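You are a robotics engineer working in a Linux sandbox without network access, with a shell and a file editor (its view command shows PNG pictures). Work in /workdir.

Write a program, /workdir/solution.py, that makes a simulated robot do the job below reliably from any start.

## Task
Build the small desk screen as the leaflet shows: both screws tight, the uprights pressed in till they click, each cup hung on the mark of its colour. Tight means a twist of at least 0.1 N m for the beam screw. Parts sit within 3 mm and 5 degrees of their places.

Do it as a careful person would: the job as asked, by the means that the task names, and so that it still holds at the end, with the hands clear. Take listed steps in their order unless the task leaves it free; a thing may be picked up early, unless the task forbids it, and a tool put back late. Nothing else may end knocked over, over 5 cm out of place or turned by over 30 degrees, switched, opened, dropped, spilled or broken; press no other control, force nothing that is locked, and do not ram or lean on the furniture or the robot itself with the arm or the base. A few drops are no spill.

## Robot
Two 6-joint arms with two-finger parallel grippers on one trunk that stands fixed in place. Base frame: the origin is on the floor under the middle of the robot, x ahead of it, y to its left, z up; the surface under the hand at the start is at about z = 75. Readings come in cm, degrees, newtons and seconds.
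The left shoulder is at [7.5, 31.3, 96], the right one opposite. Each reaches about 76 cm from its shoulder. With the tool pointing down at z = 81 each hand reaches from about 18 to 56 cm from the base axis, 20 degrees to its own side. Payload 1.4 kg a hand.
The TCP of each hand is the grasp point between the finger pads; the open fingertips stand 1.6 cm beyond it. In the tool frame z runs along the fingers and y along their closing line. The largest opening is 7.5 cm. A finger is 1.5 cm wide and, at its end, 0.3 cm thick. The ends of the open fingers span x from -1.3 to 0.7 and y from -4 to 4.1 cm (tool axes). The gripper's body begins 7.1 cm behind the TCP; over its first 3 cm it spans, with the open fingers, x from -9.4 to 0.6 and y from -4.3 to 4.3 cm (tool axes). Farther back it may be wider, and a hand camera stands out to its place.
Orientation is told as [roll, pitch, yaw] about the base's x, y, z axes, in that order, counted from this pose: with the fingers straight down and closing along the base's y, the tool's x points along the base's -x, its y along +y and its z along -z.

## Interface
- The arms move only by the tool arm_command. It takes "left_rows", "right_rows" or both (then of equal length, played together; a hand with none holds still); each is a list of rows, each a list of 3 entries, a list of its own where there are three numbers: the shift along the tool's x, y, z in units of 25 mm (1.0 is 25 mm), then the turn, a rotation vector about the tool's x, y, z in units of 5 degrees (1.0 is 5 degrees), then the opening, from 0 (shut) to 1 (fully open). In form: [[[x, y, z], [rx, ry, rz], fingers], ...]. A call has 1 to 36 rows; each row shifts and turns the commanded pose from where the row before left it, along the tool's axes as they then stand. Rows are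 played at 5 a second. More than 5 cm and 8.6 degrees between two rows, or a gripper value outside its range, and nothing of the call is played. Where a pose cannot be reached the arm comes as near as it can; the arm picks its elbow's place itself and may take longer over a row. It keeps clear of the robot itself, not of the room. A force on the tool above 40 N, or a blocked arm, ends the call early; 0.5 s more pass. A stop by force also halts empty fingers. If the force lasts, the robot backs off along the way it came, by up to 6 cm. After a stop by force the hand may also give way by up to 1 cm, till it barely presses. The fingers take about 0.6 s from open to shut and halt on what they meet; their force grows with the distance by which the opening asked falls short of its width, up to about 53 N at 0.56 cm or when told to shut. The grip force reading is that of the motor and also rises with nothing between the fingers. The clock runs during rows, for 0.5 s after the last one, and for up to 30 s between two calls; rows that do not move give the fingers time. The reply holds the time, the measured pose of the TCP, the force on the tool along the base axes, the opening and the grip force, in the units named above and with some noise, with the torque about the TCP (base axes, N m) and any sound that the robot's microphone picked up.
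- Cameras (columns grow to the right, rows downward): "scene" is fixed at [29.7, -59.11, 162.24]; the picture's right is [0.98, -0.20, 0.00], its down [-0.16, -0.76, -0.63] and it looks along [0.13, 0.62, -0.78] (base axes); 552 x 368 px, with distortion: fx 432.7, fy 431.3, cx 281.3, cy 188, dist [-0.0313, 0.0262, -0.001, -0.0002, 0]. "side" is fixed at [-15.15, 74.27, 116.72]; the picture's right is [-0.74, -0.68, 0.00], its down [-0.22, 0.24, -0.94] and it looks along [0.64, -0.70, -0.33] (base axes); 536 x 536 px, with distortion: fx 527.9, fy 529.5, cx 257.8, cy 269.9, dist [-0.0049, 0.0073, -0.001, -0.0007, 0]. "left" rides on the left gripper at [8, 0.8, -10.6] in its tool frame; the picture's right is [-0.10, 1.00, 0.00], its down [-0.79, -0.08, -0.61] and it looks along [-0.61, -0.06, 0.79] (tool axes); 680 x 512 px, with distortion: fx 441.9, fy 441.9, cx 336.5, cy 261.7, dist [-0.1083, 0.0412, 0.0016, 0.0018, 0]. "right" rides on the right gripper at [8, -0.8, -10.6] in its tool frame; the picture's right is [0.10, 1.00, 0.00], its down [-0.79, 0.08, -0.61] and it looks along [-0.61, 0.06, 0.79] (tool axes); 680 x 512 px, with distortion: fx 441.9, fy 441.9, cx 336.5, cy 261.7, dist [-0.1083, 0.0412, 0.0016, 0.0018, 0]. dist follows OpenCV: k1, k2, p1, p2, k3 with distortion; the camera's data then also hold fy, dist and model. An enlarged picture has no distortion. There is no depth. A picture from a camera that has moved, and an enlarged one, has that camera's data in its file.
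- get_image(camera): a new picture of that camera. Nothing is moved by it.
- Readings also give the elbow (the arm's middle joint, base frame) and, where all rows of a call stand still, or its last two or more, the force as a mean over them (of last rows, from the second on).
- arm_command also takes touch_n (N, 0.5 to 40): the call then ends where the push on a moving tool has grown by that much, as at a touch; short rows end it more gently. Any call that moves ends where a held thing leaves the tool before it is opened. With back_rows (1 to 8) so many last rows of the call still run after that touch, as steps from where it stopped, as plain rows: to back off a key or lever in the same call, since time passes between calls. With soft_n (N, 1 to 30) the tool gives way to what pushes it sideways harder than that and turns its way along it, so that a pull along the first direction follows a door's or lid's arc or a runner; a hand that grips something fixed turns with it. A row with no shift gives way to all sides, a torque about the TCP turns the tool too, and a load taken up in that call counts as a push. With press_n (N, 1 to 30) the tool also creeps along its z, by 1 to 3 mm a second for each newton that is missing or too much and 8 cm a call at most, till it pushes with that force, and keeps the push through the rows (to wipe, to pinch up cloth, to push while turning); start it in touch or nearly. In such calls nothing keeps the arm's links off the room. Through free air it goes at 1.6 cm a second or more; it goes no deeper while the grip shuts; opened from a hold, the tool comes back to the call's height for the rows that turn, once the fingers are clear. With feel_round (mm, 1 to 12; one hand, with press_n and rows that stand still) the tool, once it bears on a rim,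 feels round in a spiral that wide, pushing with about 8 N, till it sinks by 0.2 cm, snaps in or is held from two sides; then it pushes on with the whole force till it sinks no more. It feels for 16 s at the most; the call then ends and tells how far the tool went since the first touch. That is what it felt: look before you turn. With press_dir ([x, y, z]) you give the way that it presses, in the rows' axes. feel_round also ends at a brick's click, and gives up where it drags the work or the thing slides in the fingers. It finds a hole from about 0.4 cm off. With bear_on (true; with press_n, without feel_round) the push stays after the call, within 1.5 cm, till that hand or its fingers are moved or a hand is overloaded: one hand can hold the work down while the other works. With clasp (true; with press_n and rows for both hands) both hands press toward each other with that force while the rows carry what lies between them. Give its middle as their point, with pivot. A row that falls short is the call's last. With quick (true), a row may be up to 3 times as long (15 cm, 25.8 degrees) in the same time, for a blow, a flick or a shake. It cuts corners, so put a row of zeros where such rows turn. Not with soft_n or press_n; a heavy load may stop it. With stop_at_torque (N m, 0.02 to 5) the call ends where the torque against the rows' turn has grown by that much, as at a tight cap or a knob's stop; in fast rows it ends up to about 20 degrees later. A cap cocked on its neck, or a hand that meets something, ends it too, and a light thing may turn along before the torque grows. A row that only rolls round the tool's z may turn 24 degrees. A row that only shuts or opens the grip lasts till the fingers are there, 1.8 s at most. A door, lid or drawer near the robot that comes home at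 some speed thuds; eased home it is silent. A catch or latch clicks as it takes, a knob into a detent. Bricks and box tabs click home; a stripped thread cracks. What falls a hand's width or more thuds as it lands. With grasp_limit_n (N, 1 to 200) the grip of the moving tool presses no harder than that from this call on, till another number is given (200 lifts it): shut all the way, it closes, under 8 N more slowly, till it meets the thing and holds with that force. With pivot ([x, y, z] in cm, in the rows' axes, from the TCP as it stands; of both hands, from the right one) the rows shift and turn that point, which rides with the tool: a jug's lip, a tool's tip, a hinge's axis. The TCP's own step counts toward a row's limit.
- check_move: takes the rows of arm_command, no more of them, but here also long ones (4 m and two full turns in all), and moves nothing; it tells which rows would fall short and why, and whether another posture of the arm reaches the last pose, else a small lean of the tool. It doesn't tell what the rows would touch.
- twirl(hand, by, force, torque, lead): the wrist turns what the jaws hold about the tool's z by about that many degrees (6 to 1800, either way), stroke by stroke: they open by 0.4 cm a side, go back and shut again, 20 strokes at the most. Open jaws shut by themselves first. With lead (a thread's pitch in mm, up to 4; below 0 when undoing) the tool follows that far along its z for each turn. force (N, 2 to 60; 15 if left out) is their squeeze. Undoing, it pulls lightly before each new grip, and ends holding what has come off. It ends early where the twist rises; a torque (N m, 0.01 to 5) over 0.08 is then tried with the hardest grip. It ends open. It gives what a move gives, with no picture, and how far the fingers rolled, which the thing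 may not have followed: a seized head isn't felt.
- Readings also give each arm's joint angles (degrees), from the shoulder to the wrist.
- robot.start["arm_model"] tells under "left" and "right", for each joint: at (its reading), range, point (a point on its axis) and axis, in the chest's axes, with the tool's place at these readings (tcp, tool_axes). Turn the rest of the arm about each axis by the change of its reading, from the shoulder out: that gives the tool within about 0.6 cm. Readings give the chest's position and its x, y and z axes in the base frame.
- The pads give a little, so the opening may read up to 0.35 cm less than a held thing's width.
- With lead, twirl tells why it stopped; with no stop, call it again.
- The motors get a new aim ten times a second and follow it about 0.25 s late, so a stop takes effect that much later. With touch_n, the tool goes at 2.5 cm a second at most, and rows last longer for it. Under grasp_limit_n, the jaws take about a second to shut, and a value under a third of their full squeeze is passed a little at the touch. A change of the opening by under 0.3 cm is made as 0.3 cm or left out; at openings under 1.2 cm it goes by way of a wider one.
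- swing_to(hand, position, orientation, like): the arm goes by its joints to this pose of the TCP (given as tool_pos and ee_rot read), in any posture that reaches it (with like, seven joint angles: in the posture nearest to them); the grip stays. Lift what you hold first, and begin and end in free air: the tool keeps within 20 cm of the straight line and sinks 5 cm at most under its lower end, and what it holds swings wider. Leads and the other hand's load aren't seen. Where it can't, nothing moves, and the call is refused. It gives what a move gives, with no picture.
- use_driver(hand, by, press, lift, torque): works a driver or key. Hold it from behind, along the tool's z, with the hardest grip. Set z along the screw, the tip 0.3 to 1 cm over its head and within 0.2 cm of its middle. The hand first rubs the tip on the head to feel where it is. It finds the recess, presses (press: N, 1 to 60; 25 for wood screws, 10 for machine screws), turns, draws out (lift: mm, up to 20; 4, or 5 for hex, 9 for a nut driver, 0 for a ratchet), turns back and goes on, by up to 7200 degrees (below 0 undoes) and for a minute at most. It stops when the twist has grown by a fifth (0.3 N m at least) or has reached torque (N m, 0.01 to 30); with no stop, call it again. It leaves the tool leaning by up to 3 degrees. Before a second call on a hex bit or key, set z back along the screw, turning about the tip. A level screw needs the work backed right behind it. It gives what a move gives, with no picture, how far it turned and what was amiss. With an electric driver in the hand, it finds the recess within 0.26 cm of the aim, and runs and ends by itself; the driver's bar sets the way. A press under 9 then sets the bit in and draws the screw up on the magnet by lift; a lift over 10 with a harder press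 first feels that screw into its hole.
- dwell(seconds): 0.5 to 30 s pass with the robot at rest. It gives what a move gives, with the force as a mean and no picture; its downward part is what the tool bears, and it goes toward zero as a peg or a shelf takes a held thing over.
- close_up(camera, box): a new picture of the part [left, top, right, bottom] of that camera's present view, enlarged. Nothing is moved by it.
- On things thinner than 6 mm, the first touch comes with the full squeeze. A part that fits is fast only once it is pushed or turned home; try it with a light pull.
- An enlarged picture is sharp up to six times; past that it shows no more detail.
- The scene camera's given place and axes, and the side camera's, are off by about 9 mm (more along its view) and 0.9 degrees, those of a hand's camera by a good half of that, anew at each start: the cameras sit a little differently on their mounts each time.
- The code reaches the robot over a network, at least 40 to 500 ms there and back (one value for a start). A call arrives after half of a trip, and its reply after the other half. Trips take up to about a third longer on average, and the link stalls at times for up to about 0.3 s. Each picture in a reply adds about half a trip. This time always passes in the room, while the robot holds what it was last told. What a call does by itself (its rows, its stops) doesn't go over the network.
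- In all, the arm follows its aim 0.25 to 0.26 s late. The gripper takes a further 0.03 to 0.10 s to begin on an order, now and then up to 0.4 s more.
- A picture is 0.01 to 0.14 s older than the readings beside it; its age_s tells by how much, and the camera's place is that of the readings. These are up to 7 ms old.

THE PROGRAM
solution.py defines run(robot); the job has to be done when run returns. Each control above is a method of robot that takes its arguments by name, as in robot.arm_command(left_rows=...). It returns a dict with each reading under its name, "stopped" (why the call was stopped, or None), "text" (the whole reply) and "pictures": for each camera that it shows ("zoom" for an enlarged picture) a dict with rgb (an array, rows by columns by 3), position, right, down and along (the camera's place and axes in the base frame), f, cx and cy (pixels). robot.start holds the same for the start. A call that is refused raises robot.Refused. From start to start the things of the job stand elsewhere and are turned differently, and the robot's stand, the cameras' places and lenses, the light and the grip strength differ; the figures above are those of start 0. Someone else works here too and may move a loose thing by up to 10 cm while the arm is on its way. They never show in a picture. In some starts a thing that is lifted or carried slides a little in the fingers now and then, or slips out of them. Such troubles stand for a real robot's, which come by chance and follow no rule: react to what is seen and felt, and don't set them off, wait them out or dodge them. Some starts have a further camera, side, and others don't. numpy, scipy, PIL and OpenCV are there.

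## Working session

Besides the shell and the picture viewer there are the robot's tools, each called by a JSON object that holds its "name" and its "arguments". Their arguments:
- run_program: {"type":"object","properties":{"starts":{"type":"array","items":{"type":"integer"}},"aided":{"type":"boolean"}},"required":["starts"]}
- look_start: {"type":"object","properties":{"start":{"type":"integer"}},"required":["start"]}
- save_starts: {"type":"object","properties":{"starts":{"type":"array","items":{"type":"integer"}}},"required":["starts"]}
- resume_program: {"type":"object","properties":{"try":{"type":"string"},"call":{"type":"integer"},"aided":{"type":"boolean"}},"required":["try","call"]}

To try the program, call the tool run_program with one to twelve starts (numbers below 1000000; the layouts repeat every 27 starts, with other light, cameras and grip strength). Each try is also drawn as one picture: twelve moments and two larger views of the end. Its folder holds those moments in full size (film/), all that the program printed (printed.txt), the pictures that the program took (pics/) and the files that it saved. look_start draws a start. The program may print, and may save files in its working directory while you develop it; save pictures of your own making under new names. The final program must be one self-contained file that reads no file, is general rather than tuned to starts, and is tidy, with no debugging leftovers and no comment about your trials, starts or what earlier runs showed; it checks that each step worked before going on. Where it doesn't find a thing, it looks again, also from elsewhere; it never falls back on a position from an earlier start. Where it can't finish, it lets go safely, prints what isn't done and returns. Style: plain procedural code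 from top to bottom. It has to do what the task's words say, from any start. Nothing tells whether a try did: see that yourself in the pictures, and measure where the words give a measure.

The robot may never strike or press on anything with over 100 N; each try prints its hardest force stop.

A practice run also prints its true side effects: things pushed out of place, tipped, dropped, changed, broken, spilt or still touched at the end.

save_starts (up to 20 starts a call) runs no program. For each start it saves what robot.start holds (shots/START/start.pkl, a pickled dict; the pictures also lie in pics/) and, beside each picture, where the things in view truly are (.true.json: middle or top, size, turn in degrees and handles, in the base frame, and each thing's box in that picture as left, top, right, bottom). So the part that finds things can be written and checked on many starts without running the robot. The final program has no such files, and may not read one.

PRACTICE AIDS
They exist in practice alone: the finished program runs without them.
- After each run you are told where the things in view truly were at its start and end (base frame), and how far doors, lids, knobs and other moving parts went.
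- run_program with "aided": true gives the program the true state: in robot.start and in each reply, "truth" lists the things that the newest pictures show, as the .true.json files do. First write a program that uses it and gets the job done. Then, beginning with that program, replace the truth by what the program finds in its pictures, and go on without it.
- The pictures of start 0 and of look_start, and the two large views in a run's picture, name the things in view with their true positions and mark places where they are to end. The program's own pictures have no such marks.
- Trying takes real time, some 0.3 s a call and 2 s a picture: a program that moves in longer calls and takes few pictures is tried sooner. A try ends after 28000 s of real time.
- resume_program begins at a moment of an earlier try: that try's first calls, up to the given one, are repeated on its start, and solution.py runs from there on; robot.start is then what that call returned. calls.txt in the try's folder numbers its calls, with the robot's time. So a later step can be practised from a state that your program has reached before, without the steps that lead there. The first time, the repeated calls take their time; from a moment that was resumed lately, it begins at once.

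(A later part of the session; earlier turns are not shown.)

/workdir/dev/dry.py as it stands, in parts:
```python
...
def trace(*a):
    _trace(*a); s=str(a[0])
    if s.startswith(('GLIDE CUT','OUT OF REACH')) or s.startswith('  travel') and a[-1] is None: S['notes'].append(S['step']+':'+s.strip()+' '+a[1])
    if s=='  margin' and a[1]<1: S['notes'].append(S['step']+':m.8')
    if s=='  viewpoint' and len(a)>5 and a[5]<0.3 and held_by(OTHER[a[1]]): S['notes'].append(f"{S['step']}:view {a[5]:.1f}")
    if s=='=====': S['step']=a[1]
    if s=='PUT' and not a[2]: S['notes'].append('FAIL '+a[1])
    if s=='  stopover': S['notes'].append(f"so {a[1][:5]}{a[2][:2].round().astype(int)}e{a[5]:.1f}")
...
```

```bash
cd /workdir/dev; f() { W=125 ./tv 036_start$1 "track\|viewpoint\|margin\|dip\|settle\|travel\|SLIPPED" | awk -v a="===== $2" -v b="$3" 'index($0,a){p=1;next} /^=====/{p=0} p' | grep -v "watch right\|is there\|^REPLY" | sed 's/ slat//g'; }; echo S11; f 11 brown | head -40; echo S10; f 10 brown | head -70
```

```text
S11
  grasp left brown appeal -74.09 -2.86 -17.54 at [-6.00 0.00 3.19] lean 30.00 1.20
  grasp right brown appeal -70.87 -16.17 -17.10 at [0.00 0.00 3.13] lean 40.00 1.20
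  stopover brown [36.96 -10.89 75.00] 40.48 appeal 6.33 6.88 6.33 cost 3.80 1295
  grasp left brown appeal 6.88 8.00 6.88 at [0.00 0.00 3.05] lean 0.00 1.20
  grasp right brown appeal 3.23 8.00 7.56 at [-4.00 0.00 3.16] lean 35.00 1.20
  gripped brown 0.78 1.20 [-0.08 0.05 -0.02 0.01 -0.19 -0.18]
  in hand brown [-0.09 -0.10 -0.02 9.84 0.04 -0.01] 0.78
FIND AGAIN brown [37.14 -11.04 75.00]
   likely brown 0.35 ([35.26 -15.71 40.07])
   likely brown 0.52 ([33.49 -6.93 39.54] [37.04 -11.32 -146.16])
   discover brown [35.26 -15.71] 40.07 177 share 0.58 colour 0.24 False 3.71 merit 0.43
   discover brown [33.49 -6.93] 39.54 224 share 0.44 colour 0.98 True 0.11 merit 0.44
   discover brown [37.04 -11.32] -146.16 223 share 0.45 colour 0.94 False 4.48 merit 0.45
   likely brown 0.28 ([35.33 -13.28 -139.43] [39.93 -7.67 -134.33] [36.36 -11.79 43.54])
   likely brown 0.68 ([33.82 -7.43 40.37])
   discover brown [35.33 -13.28] -139.43 146 share 0.55 colour 0.06 True 6.18 merit 0.31
   discover brown [39.93 -7.67] -134.33 166 share 0.44 colour 0.00 True 9.78 merit 0.22
   discover brown [36.36 -11.79] 43.54 144 share 0.46 colour 0.07 True 5.98 merit 0.26
   discover brown [33.82 -7.43] 40.37 186 share 0.65 colour 0.91 True 0.28 merit 0.65
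   likely brown 0.28 ([38.33 -10.73 -139.68] [34.83 -14.17 -139.09] [28.91 -18.74 -139.88])
   likely brown 0.52 ([34.00 -7.41 40.37] [37.19 -10.89 -139.58])
   discover brown [38.33 -10.73] -139.68 225 share 0.47 colour 0.07 True 7.77 merit 0.27
   discover brown [34.83 -14.17] -139.09 241 share 0.37 colour 0.07 True 1.68 merit 0.21
   discover brown [28.91 -18.74] -139.88 245 share 0.35 colour 0.07 False 3.19 merit 0.20
   discover brown [34.00 -7.41] 40.37 232 share 0.49 colour 0.96 True 0.07 merit 0.49
   discover brown [37.19 -10.89] -139.58 232 share 0.53 colour 0.95 False 0.52 merit 0.53
   likely brown 0.34 ([36.81 -9.45 39.88] [35.86 -8.18 -146.04] [28.09 -13.98 31.57])
   likely brown 0.61 ([33.83 -7.86 40.54])
   discover brown [36.81 -9.45] 39.88 167 share 0.46 colour 0.21 True 0.36 merit 0.33
   discover brown [35.86 -8.18] -146.04 66 share 0.83 colour 0.01 True 13.14 merit 0.42
   discover brown [28.09 -13.98] 31.57 39 share 0.77 colour 0.00 False 8.37 merit 0.39
   discover brown [33.83 -7.86] 40.54 124 share 0.71 colour 0.12 True 0.37 merit 0.45
   likely brown 0.44 ([36.22 -9.00 40.06] [32.00 -12.74 40.27])
   likely brown 0.64 ([34.12 -7.61 40.64] [38.94 -15.17 -139.40])
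   discover brown [36.22 -9.00] 40.06 128 share 0.53 colour 0.35 True 0.19 merit 0.45
   discover brown [32.00 -12.74] 40.27 118 share 0.45 colour 0.87 False 0.10 merit 0.45
   discover brown [34.12 -7.61] 40.64 70 share 0.86 colour 0.78 True 0.06 merit 0.86
   discover brown [38.94 -15.17] -139.40 141 share 0.50 colour 0.16 True 0.71 merit 0.33
FOUND brown True [34.10 -7.79 75.60] 90.00 ((foot [0.21 0.03 0.01] -0.19 0) (beam [0.15 0.04 -0.01] -0.24 0) (rail [0.16
  grasp left brown appeal -2701.89 -1331.44 -16.77 at [-6.00 0.00 3.19] lean 30.00 1.20
S10
  grasp left brown appeal -134.55 -2.86 -47.78 at [6.00 0.00 3.19] lean 30.00 1.20
  grasp right brown appeal -71.71 -14.59 -17.52 at [0.00 0.00 3.13] lean 40.00 1.20
  stopover brown [49.94 3.87 75.00] 47.64 appeal 6.33 7.26 6.33 cost 3.46 1049
  grasp left brown appeal 7.26 8.00 7.93 at [0.00 0.00 3.15] lean 10.00 1.20
  grasp right brown appeal -0.66 5.00 8.00 at [-6.00 0.00 3.13] lean 40.00 1.20
  gripped brown 0.76 1.20 [-0.10 -0.05 -0.08 0.30 -0.52 0.08]
  in hand brown [0.14 -0.10 -0.06 0.86 -0.45 -0.68] 0.76
  grasp left brown appeal -134.30 -2.86 -47.65 at [6.00 0.00 3.19] lean 30.00 1.20
  grasp right brown appeal 6.33 8.00 8.00 at [0.00 0.00 3.20] lean 25.00 1.20
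  gripped brown 0.76 1.20 [-0.08 0.01 -0.06 -0.16 -0.09 0.05]
  in hand brown [-0.06 -0.06 -0.10 0.88 0.05 0.01] 0.76
  watch left brown (0.62 0.76 0.00 0.78) [-0.83 1.10 14.92 -1.13 -0.39 -5.46]
  watch left brown (0.69 0.76 0.70 0.75) [0.73 -0.95 15.21 -0.84 0.00 5.78]
  watch left brown (0.67 0.70 0.69 0.74) [0.03 -0.29 14.93 -0.07 -0.23 0.16]
  watch left brown (0.66 0.70 0.68 0.76) [0.02 -0.00 14.96 0.69 -0.27 -0.01]
  watch left brown (0.74 0.76 0.76 0.74) [-0.04 0.03 13.65 0.92 -2.00 0.03]
ENTER brown 0 14.60 [13.07 14.22] [-0.04 0.03 13.65 0.92 -2.00 0.03]
  watch left brown (0.74 0.77 0.76 0.76) [-0.35 -0.37 14.28 -0.14 0.78 0.27]
  watch left brown (0.72 0.78 0.71 0.72) [-0.14 -0.15 14.10 -0.07 0.30 0.20]
  watch left brown (0.72 0.77 0.72 0.75) [-0.01 -0.11 13.97 -0.15 -0.23 0.05]
  watch left brown (0.74 0.77 0.78 0.71) [-0.05 -0.11 12.99 -0.20 -1.47 -0.04]
ENTER brown 0 13.50 [12.57 13.42] [-0.05 -0.11 12.99 -0.20 -1.47 -0.04]
  watch left brown (0.74 0.80 0.74 0.74) [-0.14 -0.14 13.86 -0.31 -0.32 0.12]
  watch left brown (0.75 0.79 0.72 0.75) [-0.15 0.01 13.86 -0.02 -0.26 -0.06]
  watch left brown (0.74 0.78 0.75 0.74) [-0.15 0.01 13.65 -0.04 -0.59 -0.10]
ENTER brown 1 13.50 [13.48 13.82] [-0.15 0.01 13.65 -0.04 -0.59 -0.10]
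  watch left brown (0.73 0.79 0.72 0.72) [-0.08 -0.28 13.87 -0.04 -0.36 0.63]
  watch left brown (0.71 0.77 0.70 0.73) [-0.06 -0.15 14.06 -0.21 -0.03 0.22]
  watch left brown (0.72 0.75 0.76 0.74) [-0.08 0.02 14.03 0.38 -0.12 -0.02]
  watch left brown (0.73 0.79 0.76 0.80) [-0.03 0.07 12.21 0.23 -2.43 0.12]
ENTER brown 2 13.50 [11.51 12.91] [-0.03 0.07 12.21 0.23 -2.43 0.12]
CHECKPOINT entered_brown call 1454 t 2376.60 cpu 274.97
LOWER [0.18 0.08 9.59 -0.03 -1.64 0.09]
LOWER [0.15 0.12 7.10 -0.09 -1.51 -0.11]
LOWER [0.15 0.02 4.97 -0.09 -1.08 -0.01]
LOWER [0.09 -0.00 3.42 -0.05 -0.48 0.06]
LOWER [0.13 0.02 1.46 -0.05 -0.48 0.06]
LOWER [0.13 -0.01 -0.38 -0.03 -0.50 0.04]
  watch left brown (0.67 0.74 0.75 0.59) [0.19 -0.21 -0.38 -0.37 -1.26 0.09]
  watch left brown (0.79 0.97 0.55 0.90) [-0.41 0.05 -0.14 -0.50 0.31 0.32]
CHECK brown [-0.41 0.05 -0.14 -0.50 0.31 0.32] [-0.41 -0.04 -0.05 -0.41 0.14 -0.23]
PUT brown False ((brown [0.93 -0.19 -0.11] -0.28 0))
  grasp left brown appeal -125.90 -2.86 -43.45 at [6.00 0.00 3.19] lean 30.00 1.20
  grasp right brown appeal 6.33 8.00 8.00 at [0.00 0.00 3.20] lean 25.00 1.20
  gripped brown 0.76 1.20 [-0.04 -0.00 0.00 0.04 -0.13 0.01]
  in hand brown [0.04 0.03 -0.01 -1.27 -0.24 0.07] 0.79
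  watch left brown (0.64 0.79 0.65 0.82) [0.37 0.09 16.34 0.26 -0.32 -0.02]
  watch left brown (0.76 0.82 0.78 0.89) [-0.01 -0.02 15.22 -0.03 -0.10 -0.02]
  watch left brown (0.89 0.96 0.88 0.89) [-0.06 -0.01 14.17 -0.02 -1.45 -0.19]
ENTER brown 0 14.60 [13.75 14.59] [-0.06 -0.01 14.17 -0.02 -1.45 -0.19]
  watch left brown (0.93 0.96 0.89 0.90) [-0.07 0.09 15.03 0.22 -0.34 -0.01]
  watch left brown (0.91 0.95 0.89 0.89) [-0.09 0.10 14.20 0.29 -1.40 -0.01]
ENTER brown 1 14.60 [13.80 14.61] [-0.09 0.10 14.20 0.29 -1.40 -0.01]
  watch left brown (0.90 0.95 0.85 0.90) [-0.13 -0.08 15.00 -0.08 -0.37 0.23]
  watch left brown (0.89 0.94 0.86 0.91) [-0.15 -0.06 14.19 -0.09 -1.41 0.21]
ENTER brown 2 14.60 [13.78 14.59] [-0.15 -0.06 14.19 -0.09 -1.41 0.21]
  watch left brown (0.89 0.96 0.85 0.88) [-0.05 0.12 15.02 -0.65 -0.16 -0.10]
  watch left brown (0.89 0.95 0.85 0.86) [-0.06 0.13 13.74 -0.73 -1.79 -0.16]
ENTER brown 3 14.60 [13.22 14.26] [-0.06 0.13 13.74 -0.73 -1.79 -0.16]
  watch left brown (0.88 0.92 0.85 0.87) [-0.18 -0.20 14.00 -0.21 0.49 0.05]
  watch left brown (0.89 0.93 0.88 0.86) [0.03 -0.06 13.98 0.18 0.18 0.23]
  watch left brown (0.89 0.92 0.85 0.84) [0.04 0.02 12.53 0.52 -1.45 0.28]
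ENTER brown 0 13.50 [12.11 12.94] [0.04 0.02 12.53 0.52 -1.45 0.28]
CHECKPOINT entered_brown call 1599 t 2573.00 cpu 306.86
LOWER [0.07 0.01 9.93 0.09 -1.53 -0.09]
LOWER [0.09 0.06 7.44 0.06 -1.33 -0.19]
LOWER [0.09 0.04 5.32 0.05 -0.74 -0.14]
LOWER [0.10 -0.03 3.38 0.04 -0.38 -0.09]
LOWER [0.07 0.00 1.47 0.04 -0.45 -0.19]
LOWER [0.07 0.03 0.02 0.05 -0.33 -0.19]
```

```bash
cd /workdir/runs; awk '/===== brown/{p=1} p' 036_start11/trace.txt | grep -av "pulse\|settle" | sed -n '7,40p' | cut -c1-170; grep -ah "in hand .* slat" 036_start*/trace.txt | awk '{print $8}' | tr '\n' ' '
```

```text
  travel left [1.79 13.82 121.06 46.43 0.01 79.53] corners 3
  track left 18 miss [0.07 -0.31 0.22 -0.15 -0.31 -0.15]
   follow left beige slat 136 1.00 1.28 [-0.06 -0.05 0.01 -0.09 0.02 -0.12] 
   follow left teal slat 122 1.00 0.90 [0.00 -0.02 -0.02 0.01 -0.01 0.01] 
   follow left block 123 0.96 4.91 [0.06 -0.02 -0.06 -0.06 -0.12 0.04] 
   follow left brown slat 143 0.99 0.01 [-0.00 0.00 0.00 -0.19 0.00 0.01] 
  SHOW 1152 left 1 t 1813.30
  is there brown slat 0.99
  track left 7 miss [-0.00 -0.12 0.30 0.19 -0.12 0.03]
   follow left beige slat 128 0.91 1.62 [-0.00 -0.09 0.04 -0.15 -0.03 -0.04] 
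   follow left teal slat 115 0.87 0.55 [-0.01 0.01 0.01 0.01 0.02 -0.03] 
   follow left block 76 1.00 0.27 [0.01 -0.01 -0.01 -0.01 -0.02 0.01] 
   follow left brown slat 125 0.94 0.19 [-0.00 -0.00 0.00 0.03 0.00 -0.14] 
  SHOW 1154 left 1 t 1816.50
  is there brown slat 0.94
  track left 5 miss [0.22 0.08 0.26 -0.01 -0.05 0.03]
  gripped brown slat 0.78 1.20 [-0.08 0.05 -0.02 0.01 -0.19 -0.18]
  track left 5 miss [-0.09 0.10 -0.23 -0.06 0.09 -0.01] brown slat [0.00 -0.19 -0.13 0.04 -0.16 -0.00]
  track left 6 miss [0.03 0.18 -0.53 0.12 -0.01 -0.01] brown slat [0.00 -0.19 -0.14 0.04 -0.16 -0.00]
   follow left brown slat 118 0.95 13.13 [0.00 -0.07 0.00 10.94 -0.08 0.14] 
  SHOW 1161 left 1 t 1827.70
  in hand brown slat [-0.09 -0.10 -0.02 9.84 0.04 -0.01] 0.78
  travel left [-47.39 51.51 69.87 49.63 -1.01 86.99] corners 5
  track left 44 miss [0.11 -0.25 -0.17 0.47 -0.07 -0.29] brown slat [0.00 -0.35 -0.20 -0.14 -0.17 0.03]
   follow left brown slat 121 0.51 0.25 [0.00 -0.03 0.01 0.13 -0.01 -0.12] 
  SHOW 1165 left 1 t 1843.80
  track left 11 miss [0.09 -1.09 -0.01 0.37 -0.28 -0.00] brown slat [0.00 -0.35 -0.20 -0.16 -0.18 0.03]
  track left 20 miss [0.10 0.96 -0.76 0.14 0.02 0.00]
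   follow left foot 324 0.79 3.95 [0.18 0.05 -0.00 0.14 -0.07 -0.15] 
   follow left clip 181 0.91 3.92 [0.08 0.02 0.12 0.06 -0.12 0.00] 
   follow left note 30 0.84 0.01 [0.00 0.00 0.00 -0.00 -0.00 -0.00] 
   follow left brown slat 61 0.47 10.44 [-0.03 0.83 -0.03 -2.46 0.00 2.03] REJECT
  SHOW 1170 left 1 t 1855.20
  is there brown slat 0.00
1.68 -0.16 1.79 -0.75 -1.25 0.86 0.88 -1.27 -2.46 1.25 0.98 0.78 9.84 -1.63 -0.81 1.57 1.45 0.97 1.91 1.22 2.34 -2.45 -2.44 1.16 1.88 -1.34 -3.04 -2.11 -0.58 2.08 0.19 -0.30 1.50 -0.39 -0.38 0.60 0.73 1.93 0.01 0.42 0.63 0.32 0.79 -1.41 -1.56 -1.90 -1.91 -7.03 2.15 -0.86 1.26 -0.41 -3.07 -0.54 -0.71 -0.83 -1.45 1.08 0.40 0.25 
```

```bash
cd /workdir/dev; ./mg 036_start11 2 560 1154 1161 1165 1170
```

```text
(no output)
```

View /tmp/g.png

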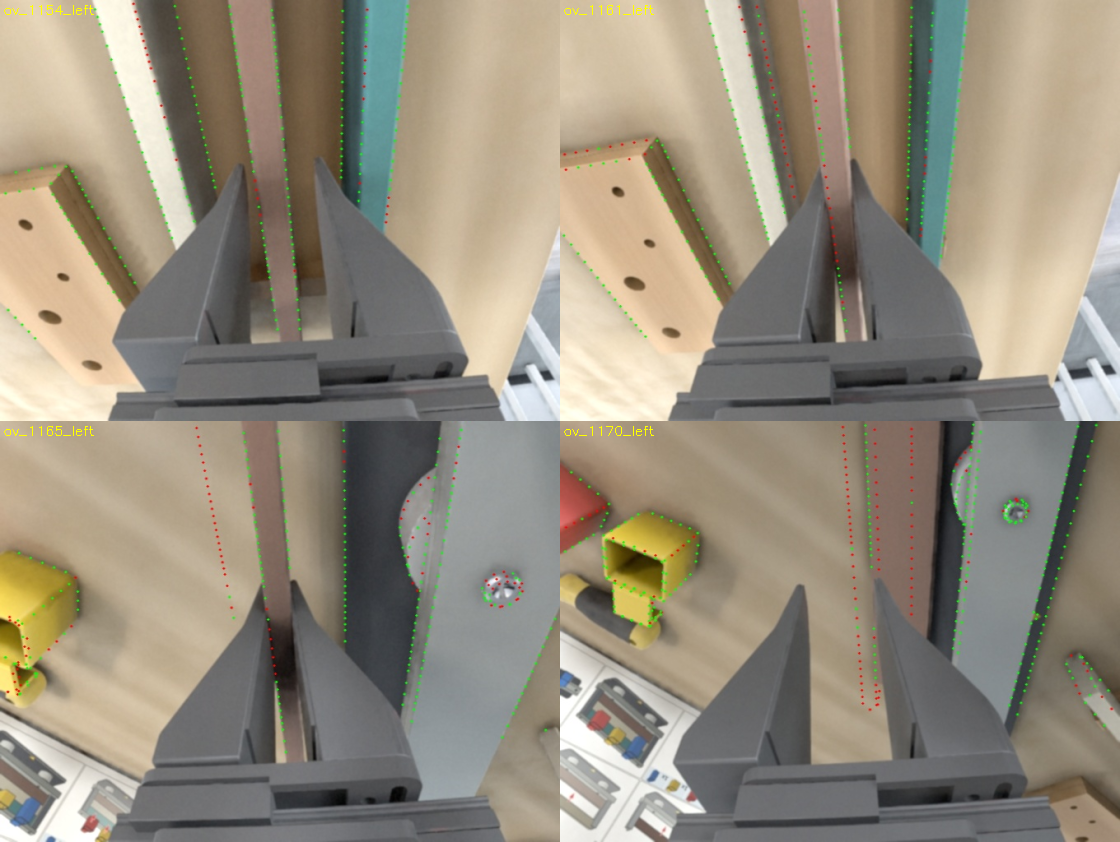

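```bash
cd /workdir/dev; f() { W=115 ./tv 036_start$1 "track\|viewpoint\|margin\|dip\|settle\|travel\|SLIPPED" | awk -v a="===== $2" -v b="$3" 'index($0,a){p=1;next} /^=====/{p=0} p' | grep -v "watch right\|is there\|^REPLY\|^LOWER\|CHECKP" | sed 's/ slat//g'; }; echo S7; f 7 brown | grep -v "watch" | head -40; echo S8; f 8 brown | head -34; echo S5; f 5 teal | grep -v watch| head -30;  echo S3; f 3 beige | grep -v watch| head -30
```

```text
S7
  grasp left brown appeal -55.48 -2.86 -8.24 at [6.00 0.00 3.19] lean 30.00 1.20
  grasp right brown appeal -103.88 8.00 -32.11 at [6.00 0.00 3.13] lean 40.00 1.20
  stopover brown [26.80 21.45 75.00] -89.64 appeal 6.67 8.00 6.67 cost 0.84 1455
  grasp left brown appeal 8.00 8.00 8.00 at [0.00 0.00 3.05] lean 0.00 1.20
  grasp right brown appeal 2.33 8.00 8.00 at [6.00 0.00 3.13] lean 40.00 1.20
  gripped brown 0.76 1.20 [-0.02 -0.04 -0.08 -0.05 0.01 0.02]
  in hand brown [-0.01 0.07 -0.08 -1.41 -0.01 0.03] 0.76
  grasp left brown appeal -56.79 -2.86 -8.89 at [-6.00 0.00 3.19] lean 30.00 1.20
  grasp right brown appeal 6.67 8.00 8.00 at [0.00 0.00 3.20] lean 20.00 1.20
  gripped brown 0.79 1.20 [0.22 0.01 0.48 0.02 0.78 0.03]
  in hand brown [-0.01 0.06 0.65 -1.56 -0.90 0.84] 0.79
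ENTER brown 0 14.60 [12.59 14.02] [0.16 0.08 13.30 0.61 -2.48 -0.08]
ENTER brown 0 13.50 [12.19 13.27] [0.06 0.13 12.73 1.80 -1.88 -0.02]
PUT brown False ((brown [-0.88 -0.18 -0.05] -0.21 12))
OUT OF REACH right [47.06 56.12 13.62 96.40 -1.58 -4.61] -16.83
OUT OF REACH right [47.06 56.12 13.62 96.40 -1.58 -4.61] -16.83
OUT OF REACH right [47.06 56.12 13.62 96.40 -1.58 -4.61] -16.83
PUT brown False ((brown [-0.88 -0.18 -0.05] -0.21 12))
  grasp left brown appeal -280.31 -121.16 -18.39 at [-4.00 0.00 3.19] lean 30.00 1.20
  grasp right brown appeal 6.67 8.00 8.00 at [0.00 0.00 3.20] lean 20.00 1.20
  gripped brown 0.76 1.20 [0.10 0.05 -0.06 0.27 -0.10 0.01]
  in hand brown [-0.10 0.08 -0.01 -1.90 -0.49 0.21] 0.76
ENTER brown 0 14.60 [14.47 14.69] [-0.18 -0.10 14.58 0.47 -0.38 0.24]
ENTER brown 1 14.60 [13.64 14.48] [-0.05 -0.06 14.06 -0.01 -1.45 -0.19]
ENTER brown 2 14.60 [13.57 14.36] [-0.09 -0.01 13.96 -0.41 -1.37 0.07]
ENTER brown 3 14.60 [14.47 14.74] [-0.18 0.10 14.60 0.40 -0.48 -0.01]
ENTER brown 4 14.60 [13.43 14.33] [-0.12 -0.04 13.88 -0.19 -1.56 -0.11]
ENTER brown 5 14.60 [14.46 14.63] [-0.19 0.11 14.55 0.62 -0.28 0.07]
PUT brown False ((brown [-0.95 -0.01 0.04] 0.49 1))
ENTER brown 0 14.60 [13.71 14.25] [-0.01 -0.08 13.98 -0.13 -0.93 -0.05]
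ENTER brown 0 13.50 [12.44 13.36] [0.03 -0.05 12.90 -0.68 -1.60 -0.11]
ENTER brown 1 13.50 [11.90 12.93] [-0.07 0.05 12.41 -0.35 -1.78 0.22]
CHECK brown [-0.52 0.05 -0.05 -0.64 0.30 0.30] [-0.52 -0.03 0.03 -0.52 0.14 -0.14]
PUT brown False ((brown [-0.51 0.40 -0.03] 0.55 0))
  grasp left brown appeal -55.11 -2.86 -8.05 at [-6.00 0.00 3.19] lean 30.00 1.20
  grasp right brown appeal 6.67 8.00 8.00 at [0.00 0.00 3.20] lean 20.00 1.20
  gripped brown 0.79 1.20 [0.06 0.00 0.09 0.03 0.58 -0.00]
  in hand brown [0.02 0.07 0.21 -1.91 -1.04 0.48] 0.79
ENTER brown 0 14.60 [12.95 14.42] [0.11 -0.17 13.69 0.66 -2.55 -0.11]
ENTER brown 1 14.60 [12.31 14.48] [0.03 0.06 13.39 0.41 -3.77 -0.09]
S8
  grasp left brown appeal -44.72 -2.86 1.18 at [-6.00 0.00 3.19] lean 30.00 1.20
  grasp right brown appeal -104.54 7.47 -32.44 at [6.00 0.00 3.13] lean 40.00 1.20
  stopover brown [48.56 -2.52 75.00] 33.90 appeal 5.83 7.00 5.83 cost 1.86 1044
  grasp left brown appeal 7.00 8.00 8.00 at [0.00 0.00 3.18] lean 15.00 1.20
  grasp right brown appeal 1.80 7.47 8.00 at [6.00 0.00 3.13] lean 40.00 1.20
  gripped brown 0.78 1.20 [0.07 -0.05 -0.10 -0.00 -0.58 0.09]
  in hand brown [-0.03 0.25 0.20 -7.03 -0.63 -0.03] 0.78
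OUT OF REACH left [-45.78 82.07 13.39 89.84 15.84 -99.66] -26.10
OUT OF REACH left [-45.78 82.07 13.39 89.84 15.84 -99.66] -26.10
OUT OF REACH left [-45.78 82.07 13.39 89.84 15.84 -99.66] -26.10
PUT brown False ((brown [0.17 -0.48 0.28] -0.30 0))
OUT OF REACH left [-26.84 36.20 52.83 90.94 -15.64 69.71] -2.94
OUT OF REACH left [-26.84 36.20 52.83 90.94 -15.64 69.71] -2.94
OUT OF REACH left [-26.84 36.20 52.83 90.94 -15.64 69.71] -2.94
PUT brown False ((brown [0.17 -0.48 0.28] -0.30 0))
  grasp left brown appeal -44.72 -2.86 0.62 at [6.00 0.00 3.19] lean 30.00 1.20
  grasp right brown appeal -344.50 -152.42 -32.43 at [6.00 0.00 3.13] lean 40.00 1.20
  stopover brown [43.35 -3.66 75.00] 45.89 appeal 5.82 8.00 5.82 cost 3.44 1208
  grasp left brown appeal 8.00 8.00 8.00 at [0.00 0.00 3.05] lean 0.00 1.20
  grasp right brown appeal -344.50 -152.42 8.00 at [6.00 0.00 3.13] lean 40.00 1.20
  gripped brown 0.81 1.20 [0.08 0.04 -0.07 -0.21 0.27 0.05]
  in hand brown [-0.09 0.01 -0.07 2.15 0.28 -0.09] 0.81
  grasp left brown appeal -44.72 -2.86 0.96 at [6.00 0.00 3.19] lean 30.00 1.20
  grasp right brown appeal 5.82 8.00 7.49 at [0.00 0.00 3.20] lean 25.00 1.20
  gripped brown 0.78 1.20 [-0.06 0.02 -0.05 -0.14 0.18 0.04]
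  in hand brown [0.12 -0.04 -0.59 -0.86 -2.96 -0.67] 0.78
  watch left brown (0.85 0.89 0.85 1.00) [-0.44 0.07 17.64 0.05 -1.45 0.45]
  watch left brown (0.93 0.92 0.93 0.94) [-0.04 -0.11 15.01 -1.65 -0.22 0.31]
  watch left brown (0.92 0.90 0.92 0.93) [0.07 -0.07 15.06 -0.74 -0.24 0.11]
  watch left brown (0.93 0.93 0.92 0.98) [0.01 -0.03 15.08 -0.67 -0.04 0.06]
  watch left brown (0.93 0.90 0.93 0.72) [0.01 -0.14 13.35 -1.75 -2.26 -0.03]
ENTER brown 0 14.60 [12.70 14.00] [0.01 -0.14 13.35 -1.75 -2.26 -0.03]
  watch left brown (0.92 0.92 0.91 0.78) [0.01 -0.08 13.98 -0.16 -0.32 0.03]
  watch left brown (0.95 0.94 0.93 0.75) [0.06 -0.12 12.70 0.57 -1.86 0.31]
S5
  grasp left teal appeal -94.67 -2.86 -27.84 at [-6.00 0.00 3.19] lean 30.00 1.20
  grasp right teal appeal -1.74 8.00 3.80 at [6.00 0.00 3.16] lean 35.00 1.20
  stopover teal [49.42 -6.42 75.00] -130.15 appeal 2.67 2.67 6.33 cost 1.31 1057
  grasp left teal appeal -612.59 8.00 -287.30 at [-6.00 0.00 3.18] lean 15.00 1.20
  grasp right teal appeal 2.67 8.00 8.00 at [6.00 0.00 3.16] lean 35.00 1.20
  gripped teal 0.76 1.20 [0.03 0.01 -0.05 -0.21 0.07 0.03]
  in hand teal [-0.05 0.06 -0.02 -0.38 0.35 -0.38] 0.76
  grasp left teal appeal -589.70 -275.85 -56.73 at [-6.00 0.00 3.18] lean 15.00 1.20
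  grasp right teal appeal 6.33 8.00 8.00 at [0.00 0.00 3.20] lean 25.00 1.20
  gripped teal 0.76 1.20 [0.03 -0.01 0.02 -0.41 -0.31 0.11]
  in hand teal [-0.12 0.04 -0.41 0.60 1.89 -0.66] 0.80
ENTER teal 0 5.80 [4.55 5.49] [-0.05 0.08 5.02 -0.14 -1.63 -0.17]
ENTER teal 0 4.70 [4.46 4.43] [-0.10 -0.08 4.44 -1.39 0.05 0.30]
ENTER teal 1 4.70 [4.42 3.90] [-0.10 0.16 4.16 0.78 0.91 0.34]
PUT teal False ((teal [0.60 -0.14 -0.25] 0.32 12))
OUT OF REACH right [41.58 55.45 13.30 98.51 7.78 1.28] -22.83
OUT OF REACH right [41.58 55.45 13.30 98.51 7.78 1.28] -22.83
OUT OF REACH right [41.58 55.45 13.30 98.51 7.78 1.28] -22.83
PUT teal False ((teal [0.63 -0.22 -0.18] 0.38 12))
  grasp left teal appeal -273.03 -117.01 -27.49 at [-6.00 0.00 3.19] lean 30.00 1.20
  grasp right teal appeal 6.33 8.00 8.00 at [0.00 0.00 3.20] lean 25.00 1.20
  gripped teal 0.76 1.20 [-0.01 0.00 -0.01 -0.23 -0.06 0.07]
  in hand teal [-0.10 0.03 -0.61 0.73 2.14 -0.62] 0.76
ENTER teal 0 5.80 [4.39 5.41] [-0.10 -0.02 4.90 -0.23 -1.77 -0.04]
ENTER teal 0 4.70 [3.38 4.37] [0.02 0.04 3.87 0.64 -1.72 0.25]
CHECK teal [-0.06 -0.01 -0.11 -0.14 -0.05 -0.32] [-0.06 0.08 -0.13 -0.06 -0.10 -0.10]
PUT teal True ((teal [0.64 0.38 -0.03] 0.37 0))
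S3
  grasp left beige appeal -80.67 -2.86 -20.83 at [-6.00 0.00 3.19] lean 30.00 1.20
  grasp right beige appeal -100.25 8.00 -30.46 at [6.00 0.00 3.16] lean 35.00 1.20
  stopover beige [32.77 8.21 75.00] -133.55 appeal 6.33 8.00 6.33 cost 3.53 1325
  grasp left beige appeal 8.00 8.00 8.00 at [0.00 0.00 3.05] lean 0.00 1.20
  grasp right beige appeal -75.00 -5.36 -18.17 at [4.00 0.00 3.13] lean 40.00 1.20
  gripped beige 0.76 1.20 [-0.05 0.04 0.10 0.40 -0.16 0.02]
  in hand beige [-0.05 0.05 0.04 -1.34 0.04 -0.16] 0.76
  grasp left beige appeal -80.91 -13.92 -20.96 at [-6.00 0.00 3.19] lean 30.00 1.20
  grasp right beige appeal 6.33 8.00 8.00 at [0.00 0.00 3.20] lean 25.00 1.20
  gripped beige 0.82 1.20 [-0.13 0.06 -0.11 -0.25 0.03 0.04]
  in hand beige [0.06 -0.24 -0.38 -3.04 0.23 -0.04] 0.82
ENTER beige 0 10.20 [9.00 10.07] [-0.04 0.13 9.53 1.73 -1.87 -0.88]
ENTER beige 1 10.20 [9.52 9.44] [-0.26 0.02 9.48 1.93 0.13 -0.13]
PUT beige False ((beige [0.40 0.39 -0.03] -0.00 3))
ENTER beige 0 10.20 [8.80 9.56] [-0.06 0.10 9.18 1.13 -1.31 -0.45]
ENTER beige 0 9.10 [8.09 8.84] [0.06 0.07 8.47 -0.12 -1.30 -0.05]
ENTER beige 1 9.10 [7.46 8.44] [-0.04 0.11 7.95 0.69 -1.69 0.11]
CHECK beige [-0.05 0.07 -0.21 -0.05 0.64 0.37] [-0.05 -0.03 -0.03 -0.05 0.18 -0.39]
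PUT beige False ((beige [0.47 0.55 -0.17] 1.02 0))
  grasp left beige appeal -81.21 -2.86 -21.10 at [-6.00 0.00 3.19] lean 30.00 1.20
  grasp right beige appeal 5.63 7.30 8.00 at [0.00 0.00 3.20] lean 25.00 1.20
  gripped beige 0.78 1.20 [-0.10 0.04 -0.03 0.36 -0.17 -0.12]
  in hand beige [0.19 0.07 0.23 -2.11 -2.17 0.58] 0.78
ENTER beige 0 10.20 [8.85 9.88] [0.09 0.16 9.37 2.03 -1.77 -0.01]
ENTER beige 0 9.10 [8.91 8.65] [-0.18 0.04 8.78 0.84 0.45 -0.06]
ENTER beige 1 9.10 [7.66 8.63] [-0.02 0.12 8.15 0.32 -1.70 -0.31]
CHECK beige [-0.06 0.10 -0.09 0.05 0.22 0.12] [-0.06 0.06 -0.03 -0.06 0.13 -0.16]
PUT beige True ((beige [0.47 0.65 0.03] 0.71 1))
```

```bash
cd /workdir/runs; awk '/===== pen/{p=1} p' 036_start5/trace.txt | grep -av "pulse\|settle\|follow" | head -14 | cut -c1-420
```

```text
===== pen
  grasp left pen appeal 6.96 7.96 8.00 at [0.00 -1.34 8.20] lean 20.00 4.60
  grasp right pen appeal -1013.71 -488.10 8.00 at [0.00 -3.21 7.20] lean 50.00 0.28
  travel left [-6.39 -9.83 138.10 55.18 -21.69 -91.12] corners 3
REPLY 1916 arm_command left hand out of reach, approached as far as the arm can: row 21 (row 21: the arm would meet the robot's body; short by 0.9 cm and 6.0 degrees)
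STOPPED left out of reach
  track left 32 miss [15.82 -13.67 1.12 8.22 -29.19 93.42]
PUT pen False ((pen [0.52 0.12 0.01] 0.02 0))
  grasp left pen appeal 7.00 8.00 8.00 at [0.00 -1.34 8.20] lean 20.00 4.60
  grasp right pen appeal -1013.71 -488.10 8.00 at [0.00 -3.21 7.20] lean 50.00 0.28
  travel left [-6.55 -9.80 138.00 55.10 -21.59 -90.94] corners 3
REPLY 1918 arm_command left hand out of reach, approached as far as the arm can: row 3 (row 3: the arm would meet the robot's body; short by 0.3 cm and 2.0 degrees)
STOPPED left out of reach
  track left 20 miss [15.55 -13.02 1.07 8.29 -29.03 93.24]
```

```bash
cd /workdir/runs; python3 - <<'E'
import re,numpy as np
np.set_printoptions(precision=2,suppress=True,linewidth=170)
v=lambda s:np.array(s.split(),float)
def ends(m): # far(-x), near(+x): y,z
    return np.array([m[1]-16.5*np.radians(m[5]),m[1]+16.5*np.radians(m[5])]),np.array([m[2]+16.5*np.radians(m[4]),m[2]-16.5*np.radians(m[4])])
for s in range(1,13):
    L=open(f'036_start{s}/trace.txt').read().split('\n'); lastw=None; pre=None; dips=[]
    for l in L:
        if 'watch' in l and 'slat' in l: lastw=v(re.findall(r'\[(.*?)\]',l)[0])
        if l.startswith('   dip'):
            if not dips: pre=lastw
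            dips.append(v(re.findall(r'\[(.*?)\]',l)[0]))
        if l.startswith('ENTER') and 'slat' in l and dips:
            h=float(l.split()[4]); a=l.split()[3]; post=v(re.findall(r'\[(.*?)\]',l)[1])
            g='pin' if round(h%4.4,1) in(1.4,) else 'flg'
            if s in (1,3,5,6,9,12): print(s,l.split()[1][:3],g,a,'pre x%.2f'%pre[0],'y',ends(pre)[0],'n',len(dips),'pred',ends(dips[-1])[1]-h,'post',ends(post)[1]-h,'x%.2f'%post[0],'y',ends(post)[0])
        if l.startswith(('ENTER','=====','LOWER')): dips=[]
E
```

```text
1 bro pin 0 pre x-0.00 y [-0.   -0.06] n 3 pred [-1.18 -0.28] post [-1.25 -0.33] x-0.02 y [-0.02 -0.04]
1 bro flg 0 pre x0.03 y [-0.01 -0.05] n 5 pred [-2.23 -1.07] post [-2.39 -1.15] x-0.09 y [ 0.15 -0.01]
1 bei pin 0 pre x0.06 y [-0.01 -0.03] n 3 pred [-1.21 -0.31] post [-1.2  -0.36] x0.05 y [-0.07 -0.01]
1 bei flg 0 pre x-0.08 y [ 0.01 -0.05] n 4 pred [-1.6  -0.44] post [-1.63 -0.45] x-0.06 y [ 0.   -0.04]
1 tea pin 0 pre x0.05 y [-0.04 -0.1 ] n 3 pred [-1.11 -0.21] post [-1.11 -0.27] x0.05 y [ 0.02 -0.  ]
1 tea pin 1 pre x-0.16 y [-0.    0.02] n 5 pred [-0.44 -0.06] post [-0.18 -0.42] x-0.14 y [0.   0.02]
1 tea pin 2 pre x0.05 y [-0.08 -0.1 ] n 3 pred [-0.87 -0.31] post [-0.91 -0.37] x0.05 y [-0.17 -0.11]
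1 tea flg 0 pre x-0.00 y [-0.02 -0.14] n 3 pred [-1.04 -0.18] post [-1.09 -0.29] x0.02 y [-0.04  0.  ]
3 bro pin 0 pre x0.03 y [-0.02  0.02] n 3 pred [-1.78 -0.64] post [-1.79 -0.61] x-0.04 y [-0.03  0.13]
3 bro flg 0 pre x0.00 y [ 0.16 -0.06] n 3 pred [-1.51 -0.41] post [-1.58 -0.4 ] x-0.04 y [ 0.13 -0.11]
3 bei pin 0 pre x0.03 y [0.22 0.08] n 3 pred [-0.92 -0.18] post [-1.21 -0.13] x-0.04 y [ 0.38 -0.12]
3 bei pin 1 pre x-0.14 y [0.08 0.04] n 4 pred [-0.83 -0.31] post [-0.68 -0.76] x-0.26 y [ 0.06 -0.02]
3 bei pin 0 pre x0.11 y [0.13 0.03] n 3 pred [-1.39 -0.39] post [-1.4  -0.64] x-0.06 y [ 0.23 -0.03]
3 bei flg 0 pre x0.03 y [-0.01 -0.01] n 3 pred [-1.03 -0.29] post [-1.   -0.26] x0.06 y [0.08 0.06]
3 bei flg 1 pre x-0.09 y [-0.02  0.04] n 3 pred [-1.67 -0.75] post [-1.64 -0.66] x-0.04 y [0.08 0.14]
3 bei pin 0 pre x0.03 y [0.11 0.09] n 3 pred [-1.17 -0.21] post [-1.34 -0.32] x0.09 y [0.16 0.16]
3 bei flg 0 pre x0.11 y [0.02 0.1 ] n 5 pred [-0.35 -0.15] post [-0.19 -0.45] x-0.18 y [0.06 0.02]
3 bei flg 1 pre x0.11 y [-0.22 -0.08] n 3 pred [-1.24 -0.4 ] post [-1.44 -0.46] x-0.02 y [0.21 0.03]
3 tea pin 0 pre x-0.04 y [-0.04 -0.1 ] n 3 pred [-1.41 -0.31] post [-1.33 -0.29] x-0.08 y [-0.15 -0.11]
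3 tea flg 0 pre x-0.05 y [-0.01  0.09] n 3 pred [-1.32 -0.46] post [-1.43 -0.43] x-0.03 y [0.11 0.11]
5 bro pin 0 pre x0.05 y [-0.1  -0.02] n 4 pred [-0.86 -0.  ] post [-0.88 -0.06] x-0.11 y [-0.12 -0.  ]
5 bro pin 1 pre x-0.08 y [-0.15 -0.11] n 5 pred [-0.22  0.04] post [-0.2  -0.14] x-0.37 y [-0.21 -0.13]
5 bro pin 2 pre x-0.08 y [-0.05 -0.09] n 5 pred [-1.85 -0.37] post [-1.63 -0.69] x-0.05 y [ 0.02 -0.04]
5 bro flg 0 pre x0.08 y [0.06 0.06] n 4 pred [-1.07 -0.29] post [-1.08 -0.26] x0.07 y [0.11 0.03]
5 bro flg 1 pre x-0.02 y [-0.11 -0.07] n 4 pred [-1.29 -0.45] post [-1.41 -0.51] x0.08 y [-0.08 -0.04]
5 bei pin 0 pre x-0.05 y [0.02 0.02] n 3 pred [-0.82 -0.34] post [-0.82 -0.38] x-0.06 y [-0.06  0.04]
5 bei flg 0 pre x0.08 y [-0.04 -0.04] n 4 pred [-1.03 -0.25] post [-1.1  -0.34] x0.09 y [-0.1  -0.02]
5 tea pin 0 pre x-0.01 y [0.08 0.08] n 3 pred [-1.11 -0.29] post [-1.25 -0.31] x-0.05 y [0.13 0.03]
5 tea flg 0 pre x0.02 y [-0.09  0.01] n 5 pred [-0.42 -0.06] post [-0.25 -0.27] x-0.10 y [-0.17  0.01]
5 tea flg 1 pre x0.09 y [0.23 0.13] n 5 pred [-0.74 -0.18] post [-0.28 -0.8 ] x-0.10 y [0.06 0.26]
5 tea pin 0 pre x-0.02 y [-0.18 -0.08] n 4 pred [-1.38 -0.36] post [-1.41 -0.39] x-0.10 y [-0.01 -0.03]
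5 tea flg 0 pre x0.00 y [0.  0.1] n 3 pred [-1.26 -0.28] post [-1.33 -0.33] x0.02 y [-0.03  0.11]
6 bro pin 0 pre x-0.02 y [-0.04 -0.06] n 3 pred [-1.15 -0.27] post [-1.13 -0.27] x-0.01 y [-0.05 -0.07]
6 bro pin 1 pre x-0.09 y [-0.05 -0.11] n 3 pred [-1.1  -0.28] post [-1.14 -0.28] x-0.12 y [-0.06 -0.12]
6 bro pin 2 pre x-0.13 y [-0.06 -0.14] n 3 pred [-1.43 -0.25] post [-1.31 -0.27] x-0.13 y [-0.07 -0.09]
6 bro pin 3 pre x-0.15 y [0.2  0.14] n 3 pred [-1.26 -0.18] post [-1.22 -0.18] x-0.19 y [0.24 0.14]
6 bro pin 4 pre x0.02 y [-0.16 -0.04] n 3 pred [-1.32 -0.36] post [-1.17 -0.35] x0.04 y [-0.17  0.07]
6 bro flg 0 pre x0.02 y [0.11 0.05] n 3 pred [-1.27 -0.25] post [-1.31 -0.25] x0.03 y [0.11 0.05]
6 bro flg 1 pre x-0.16 y [0.13 0.01] n 3 pred [-1.02 -0.26] post [-1.14 -0.26] x-0.11 y [ 0.13 -0.01]
6 bro flg 2 pre x-0.16 y [-0.02  0.02] n 2 pred [-1.33 -0.29] post [-1.4 -0.3] x-0.08 y [-0.03  0.03]
6 bei pin 0 pre x0.02 y [-0.17  0.01] n 3 pred [-1.11 -0.33] post [-1.22 -0.38] x0.01 y [-0.1   0.08]
6 bei flg 0 pre x0.06 y [-0.04 -0.06] n 3 pred [-1.49 -0.61] post [-1.43 -0.73] x0.11 y [-0.06  0.06]
6 tea pin 0 pre x0.03 y [0.05 0.07] n 3 pred [-1.6  -0.48] post [-1.58 -0.46] x-0.05 y [0.13 0.07]
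6 tea flg 0 pre x0.03 y [0.02 0.02] n 3 pred [-1.44 -0.64] post [-1.48 -0.66] x0.05 y [0.02 0.  ]
9 bro pin 0 pre x0.00 y [0.17 0.09] n 3 pred [-1.21 -0.29] post [-1.25 -0.33] x-0.04 y [0.1  0.06]
9 bro flg 0 pre x0.03 y [-0.07 -0.05] n 3 pred [-0.88 -0.32] post [-0.87 -0.29] x-0.01 y [-0.06 -0.08]
9 bei pin 0 pre x0.04 y [0.09 0.07] n 3 pred [-1.24 -0.38] post [-1.29 -0.47] x0.02 y [0.04 0.1 ]
9 bei flg 0 pre x0.02 y [0.03 0.05] n 4 pred [-1.77 -0.65] post [-1.78 -0.74] x0.07 y [-0.04  0.08]
9 tea pin 0 pre x0.07 y [ 0.04 -0.02] n 3 pred [-1.62 -0.4 ] post [-1.71 -0.47] x-0.07 y [-0.02 -0.02]
9 tea flg 0 pre x-0.12 y [-0.01 -0.01] n 4 pred [-1.5  -0.38] post [-1.61 -0.45] x-0.04 y [-0.03  0.01]
12 bro pin 0 pre x0.01 y [-0.1  -0.08] n 2 pred [-0.97 -0.13] post [-0.99 -0.13] x-0.02 y [-0.06 -0.08]
12 bro pin 1 pre x-0.12 y [0.   0.02] n 4 pred [-2.02 -0.66] post [-2.05 -0.67] x-0.12 y [0.04 0.02]
12 bro flg 0 pre x-0.06 y [0.11 0.07] n 3 pred [-1.49 -0.37] post [-1.51 -0.37] x-0.05 y [0.12 0.08]
12 bei pin 0 pre x0.00 y [-0.06 -0.  ] n 3 pred [-0.97 -0.11] post [-1.08 -0.12] x-0.03 y [ 0.02 -0.04]
12 bei pin 1 pre x-0.09 y [-0.09  0.05] n 3 pred [-1.06 -0.18] post [-1.14 -0.2 ] x-0.14 y [-0.07  0.03]
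12 bei pin 2 pre x-0.27 y [-0.13 -0.03] n 5 pred [-0.14  0.08] post [-0.14 -0.02] x-0.28 y [-0.11 -0.05]
12 bei pin 3 pre x-0.10 y [0.12 0.12] n 3 pred [-1.09 -0.35] post [-1.17 -0.39] x-0.10 y [0.14 0.12]
12 bei flg 0 pre x-0.01 y [-0.12 -0.06] n 3 pred [-0.95 -0.29] post [-0.98 -0.28] x-0.04 y [ 0.01 -0.05]
12 bei flg 1 pre x-0.04 y [-0.11 -0.01] n 3 pred [-0.87 -0.25] post [-0.93 -0.27] x-0.03 y [-0.01  0.01]
12 tea pin 0 pre x0.00 y [ 0.12 -0.04] n 2 pred [-0.74  0.08] post [-0.8   0.08] x-0.06 y [ 0.17 -0.11]
12 tea pin 1 pre x-0.10 y [-0.13 -0.03] n 3 pred [-1.32 -0.38] post [-1.3  -0.42] x-0.14 y [-0.04  0.06]
12 tea flg 0 pre x0.04 y [-0.36 -0.08] n 5 pred [-0.11 -0.43] post [ 0.02 -0.48] x-0.77 y [-0.56 -0.16]
12 tea flg 1 pre x0.05 y [ 0. -0.] n 3 pred [-1.26 -0.44] post [-1.35 -0.49] x0.03 y [0.11 0.03]
```

```bash
cd /workdir/runs; grep -an "" 036_start7/trace.txt | awk '/ENTER brown slat 0 13.50/{p++} p==1' | grep -av "follow\|SHOW" | head -50 | cut -c1-150 | sed 's/ sd .*//; s/thr.*//'
```

```text
2432:ENTER brown slat 0 13.50 [12.19 13.27] [0.06 0.13 12.73 1.80 -1.88 -0.02]
2433:   settle right [-0.13 -0.10 1.14 -1.80 1.88 0.02]
2434:    pulse right [0.00 -0.45 0.00 -0.44 0.45 -0.05] got [0.04 -0.56 0.36 -0.29 0.51 -0.12] 
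2435:   settle right [-0.17 0.00 0.91 -1.43 1.52 0.03]
2436:    pulse right [0.00 -0.45 0.00 -0.37 0.00 0.24] got [-0.14 -0.08 -1.17 0.70 0.06 0.14] 
2437:   settle right [-0.06 0.03 0.34 -1.31 0.95 -0.01]
2438:    pulse right [-0.36 -0.45 0.29 -0.45 0.40 0.13] got [-0.17 0.01 -1.53 1.26 0.62 0.13] 
2439:   settle right [-0.11 0.21 -0.33 -0.71 0.75 -0.26]
2440:    pulse right [-0.29 -0.21 0.45 -0.45 -0.00 0.02] got [-0.32 -0.10 0.24 0.05 0.10 0.01] 
2441:   settle right [-0.18 -0.01 -0.31 -0.62 0.88 0.02]
2442:    pulse right [-0.02 -0.16 0.45 -0.45 0.02 0.02] got [-0.13 -0.06 -0.60 0.17 0.09 0.08] 
2443:   settle right [-0.06 -0.08 -0.61 -0.51 0.47 0.04]
2444:    pulse right [0.40 0.10 0.45 -0.45 -0.00 -0.25] got [0.49 0.18 0.99 -0.49 -0.00 -0.16] 
2445:   settle right [-0.21 0.04 -0.11 -0.58 1.07 -0.14]
2446:    pulse right [-0.41 -0.37 0.45 -0.45 -0.00 -0.10] got [-0.35 -0.73 -0.09 -0.17 0.03 -0.10] 
2447:   settle right [-0.13 0.04 -0.62 -0.45 0.24 -0.07]
2448:    pulse right [-0.08 0.34 0.45 -0.45 0.00 -0.00] got [-0.06 0.41 -0.17 -0.03 -0.11 -0.02] 
2449:   settle right [-0.05 0.01 -0.46 -0.45 0.36 -0.00]
2450:    pulse right [-0.02 0.00 0.45 -0.45 0.00 0.00] got [-0.23 -0.17 -0.94 0.30 0.10 0.08] 
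2451:   settle right [0.21 -0.15 -0.97 -0.36 -0.45 0.22]
2452:    pulse right [0.45 0.37 0.45 -0.45 0.00 0.00] got [0.26 0.29 -1.03 0.59 -0.02 -0.02] 
2453:   settle right [0.31 -0.13 -1.27 -0.34 -0.68 0.22]
2454:    pulse right [0.29 0.37 0.45 -0.45 -0.25 -0.00] got [0.05 0.36 -0.51 0.40 -0.08 0.01] 
2455:   settle right [0.31 -0.13 -1.23 -0.36 -0.44 0.22]
2456:    pulse right [0.25 0.22 0.45 -0.45 -0.21 -0.00] got [0.27 0.03 0.54 -0.16 -0.30 -0.05] 
2457:   settle right [0.16 -0.01 -0.98 -0.59 -0.03 0.01]
2458:    pulse right [0.04 0.10 0.45 -0.45 -0.04 -0.05] got [0.09 0.11 -1.39 0.60 -0.03 -0.02] 
2459:   settle right [0.39 0.07 -1.51 -0.54 -0.72 -0.07]
2460:    pulse right [-0.00 0.32 0.45 -0.45 -0.11 -0.05] got [-0.06 1.30 -0.32 0.19 -0.09 -0.04] 
2461:   settle right [0.43 0.05 -0.68 -0.75 0.42 -0.01]
2464:  SLIPPED right brown slat 0.58 1.14 0.82 [0.00 -0.02 0.30 -0.24 -0.05 0.42]
2467:  watch right brown slat (0.90 0.96 0.00 0.82) [-0.52 -0.17 14.75 0.52 -0.38 0.52]
2473:  watch left brown slat (0.94 0.91 0.92 0.78) [-0.54 -0.19 14.52 0.81 0.55 0.10]
2474:   settle right [0.46 0.17 -0.66 -0.81 -0.55 -0.10]
2475:    pulse right [-0.45 -0.25 0.45 -0.43 0.34 0.26] got [-0.36 -0.93 0.88 -0.32 0.29 0.13] 
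2476:   settle right [0.28 0.05 -0.93 -0.71 -0.83 0.03]
2477:    pulse right [-0.10 0.44 0.45 -0.45 0.18 0.14] got [-0.05 0.43 0.12 -0.19 0.09 0.01] 
2478:   settle right [0.33 0.04 -0.63 -0.65 -0.56 0.06]
2479:    pulse right [-0.06 0.02 0.45 -0.32 0.15 0.14] got [-0.13 -0.11 0.40 -0.30 0.12 0.17] 
2480:   settle right [0.34 -0.05 -0.48 -0.58 -0.48 0.06]
2481:    pulse right [0.35 -0.07 0.45 -0.20 0.15 -0.22] got [0.21 0.03 0.24 -0.58 0.28 -0.06] 
2482:   settle right [0.51 0.05 -0.39 -0.28 -0.79 -0.01]
2483:    pulse right [-0.23 -0.23 0.45 0.27 0.04 -0.00] got [-0.07 -0.01 -0.72 0.37 0.03 -0.01] 
2484:   settle right [0.62 0.07 -0.69 -0.22 -1.15 -0.02]
2485:    pulse right [-0.00 -0.05 0.45 0.14 -0.00 -0.00] got [0.04 -0.06 0.19 0.09 -0.01 -0.02] 
2486:   settle right [0.53 0.06 -0.66 -0.23 -0.98 -0.01]
2487:    pulse right [-0.00 -0.00 0.45 0.03 0.00 -0.00] got [-0.03 0.05 0.04 0.26 0.03 0.00] 
2488:   settle right [0.40 0.05 -0.63 -0.25 -0.69 -0.02]
2489:    pulse right [-0.00 0.04 0.45 -0.27 -0.23 -0.00] got [0.04 0.10 0.07 0.06 -0.31 -0.02] 
2490:   settle right [0.35 0.01 -0.54 -0.35 -0.50 0.01]
```

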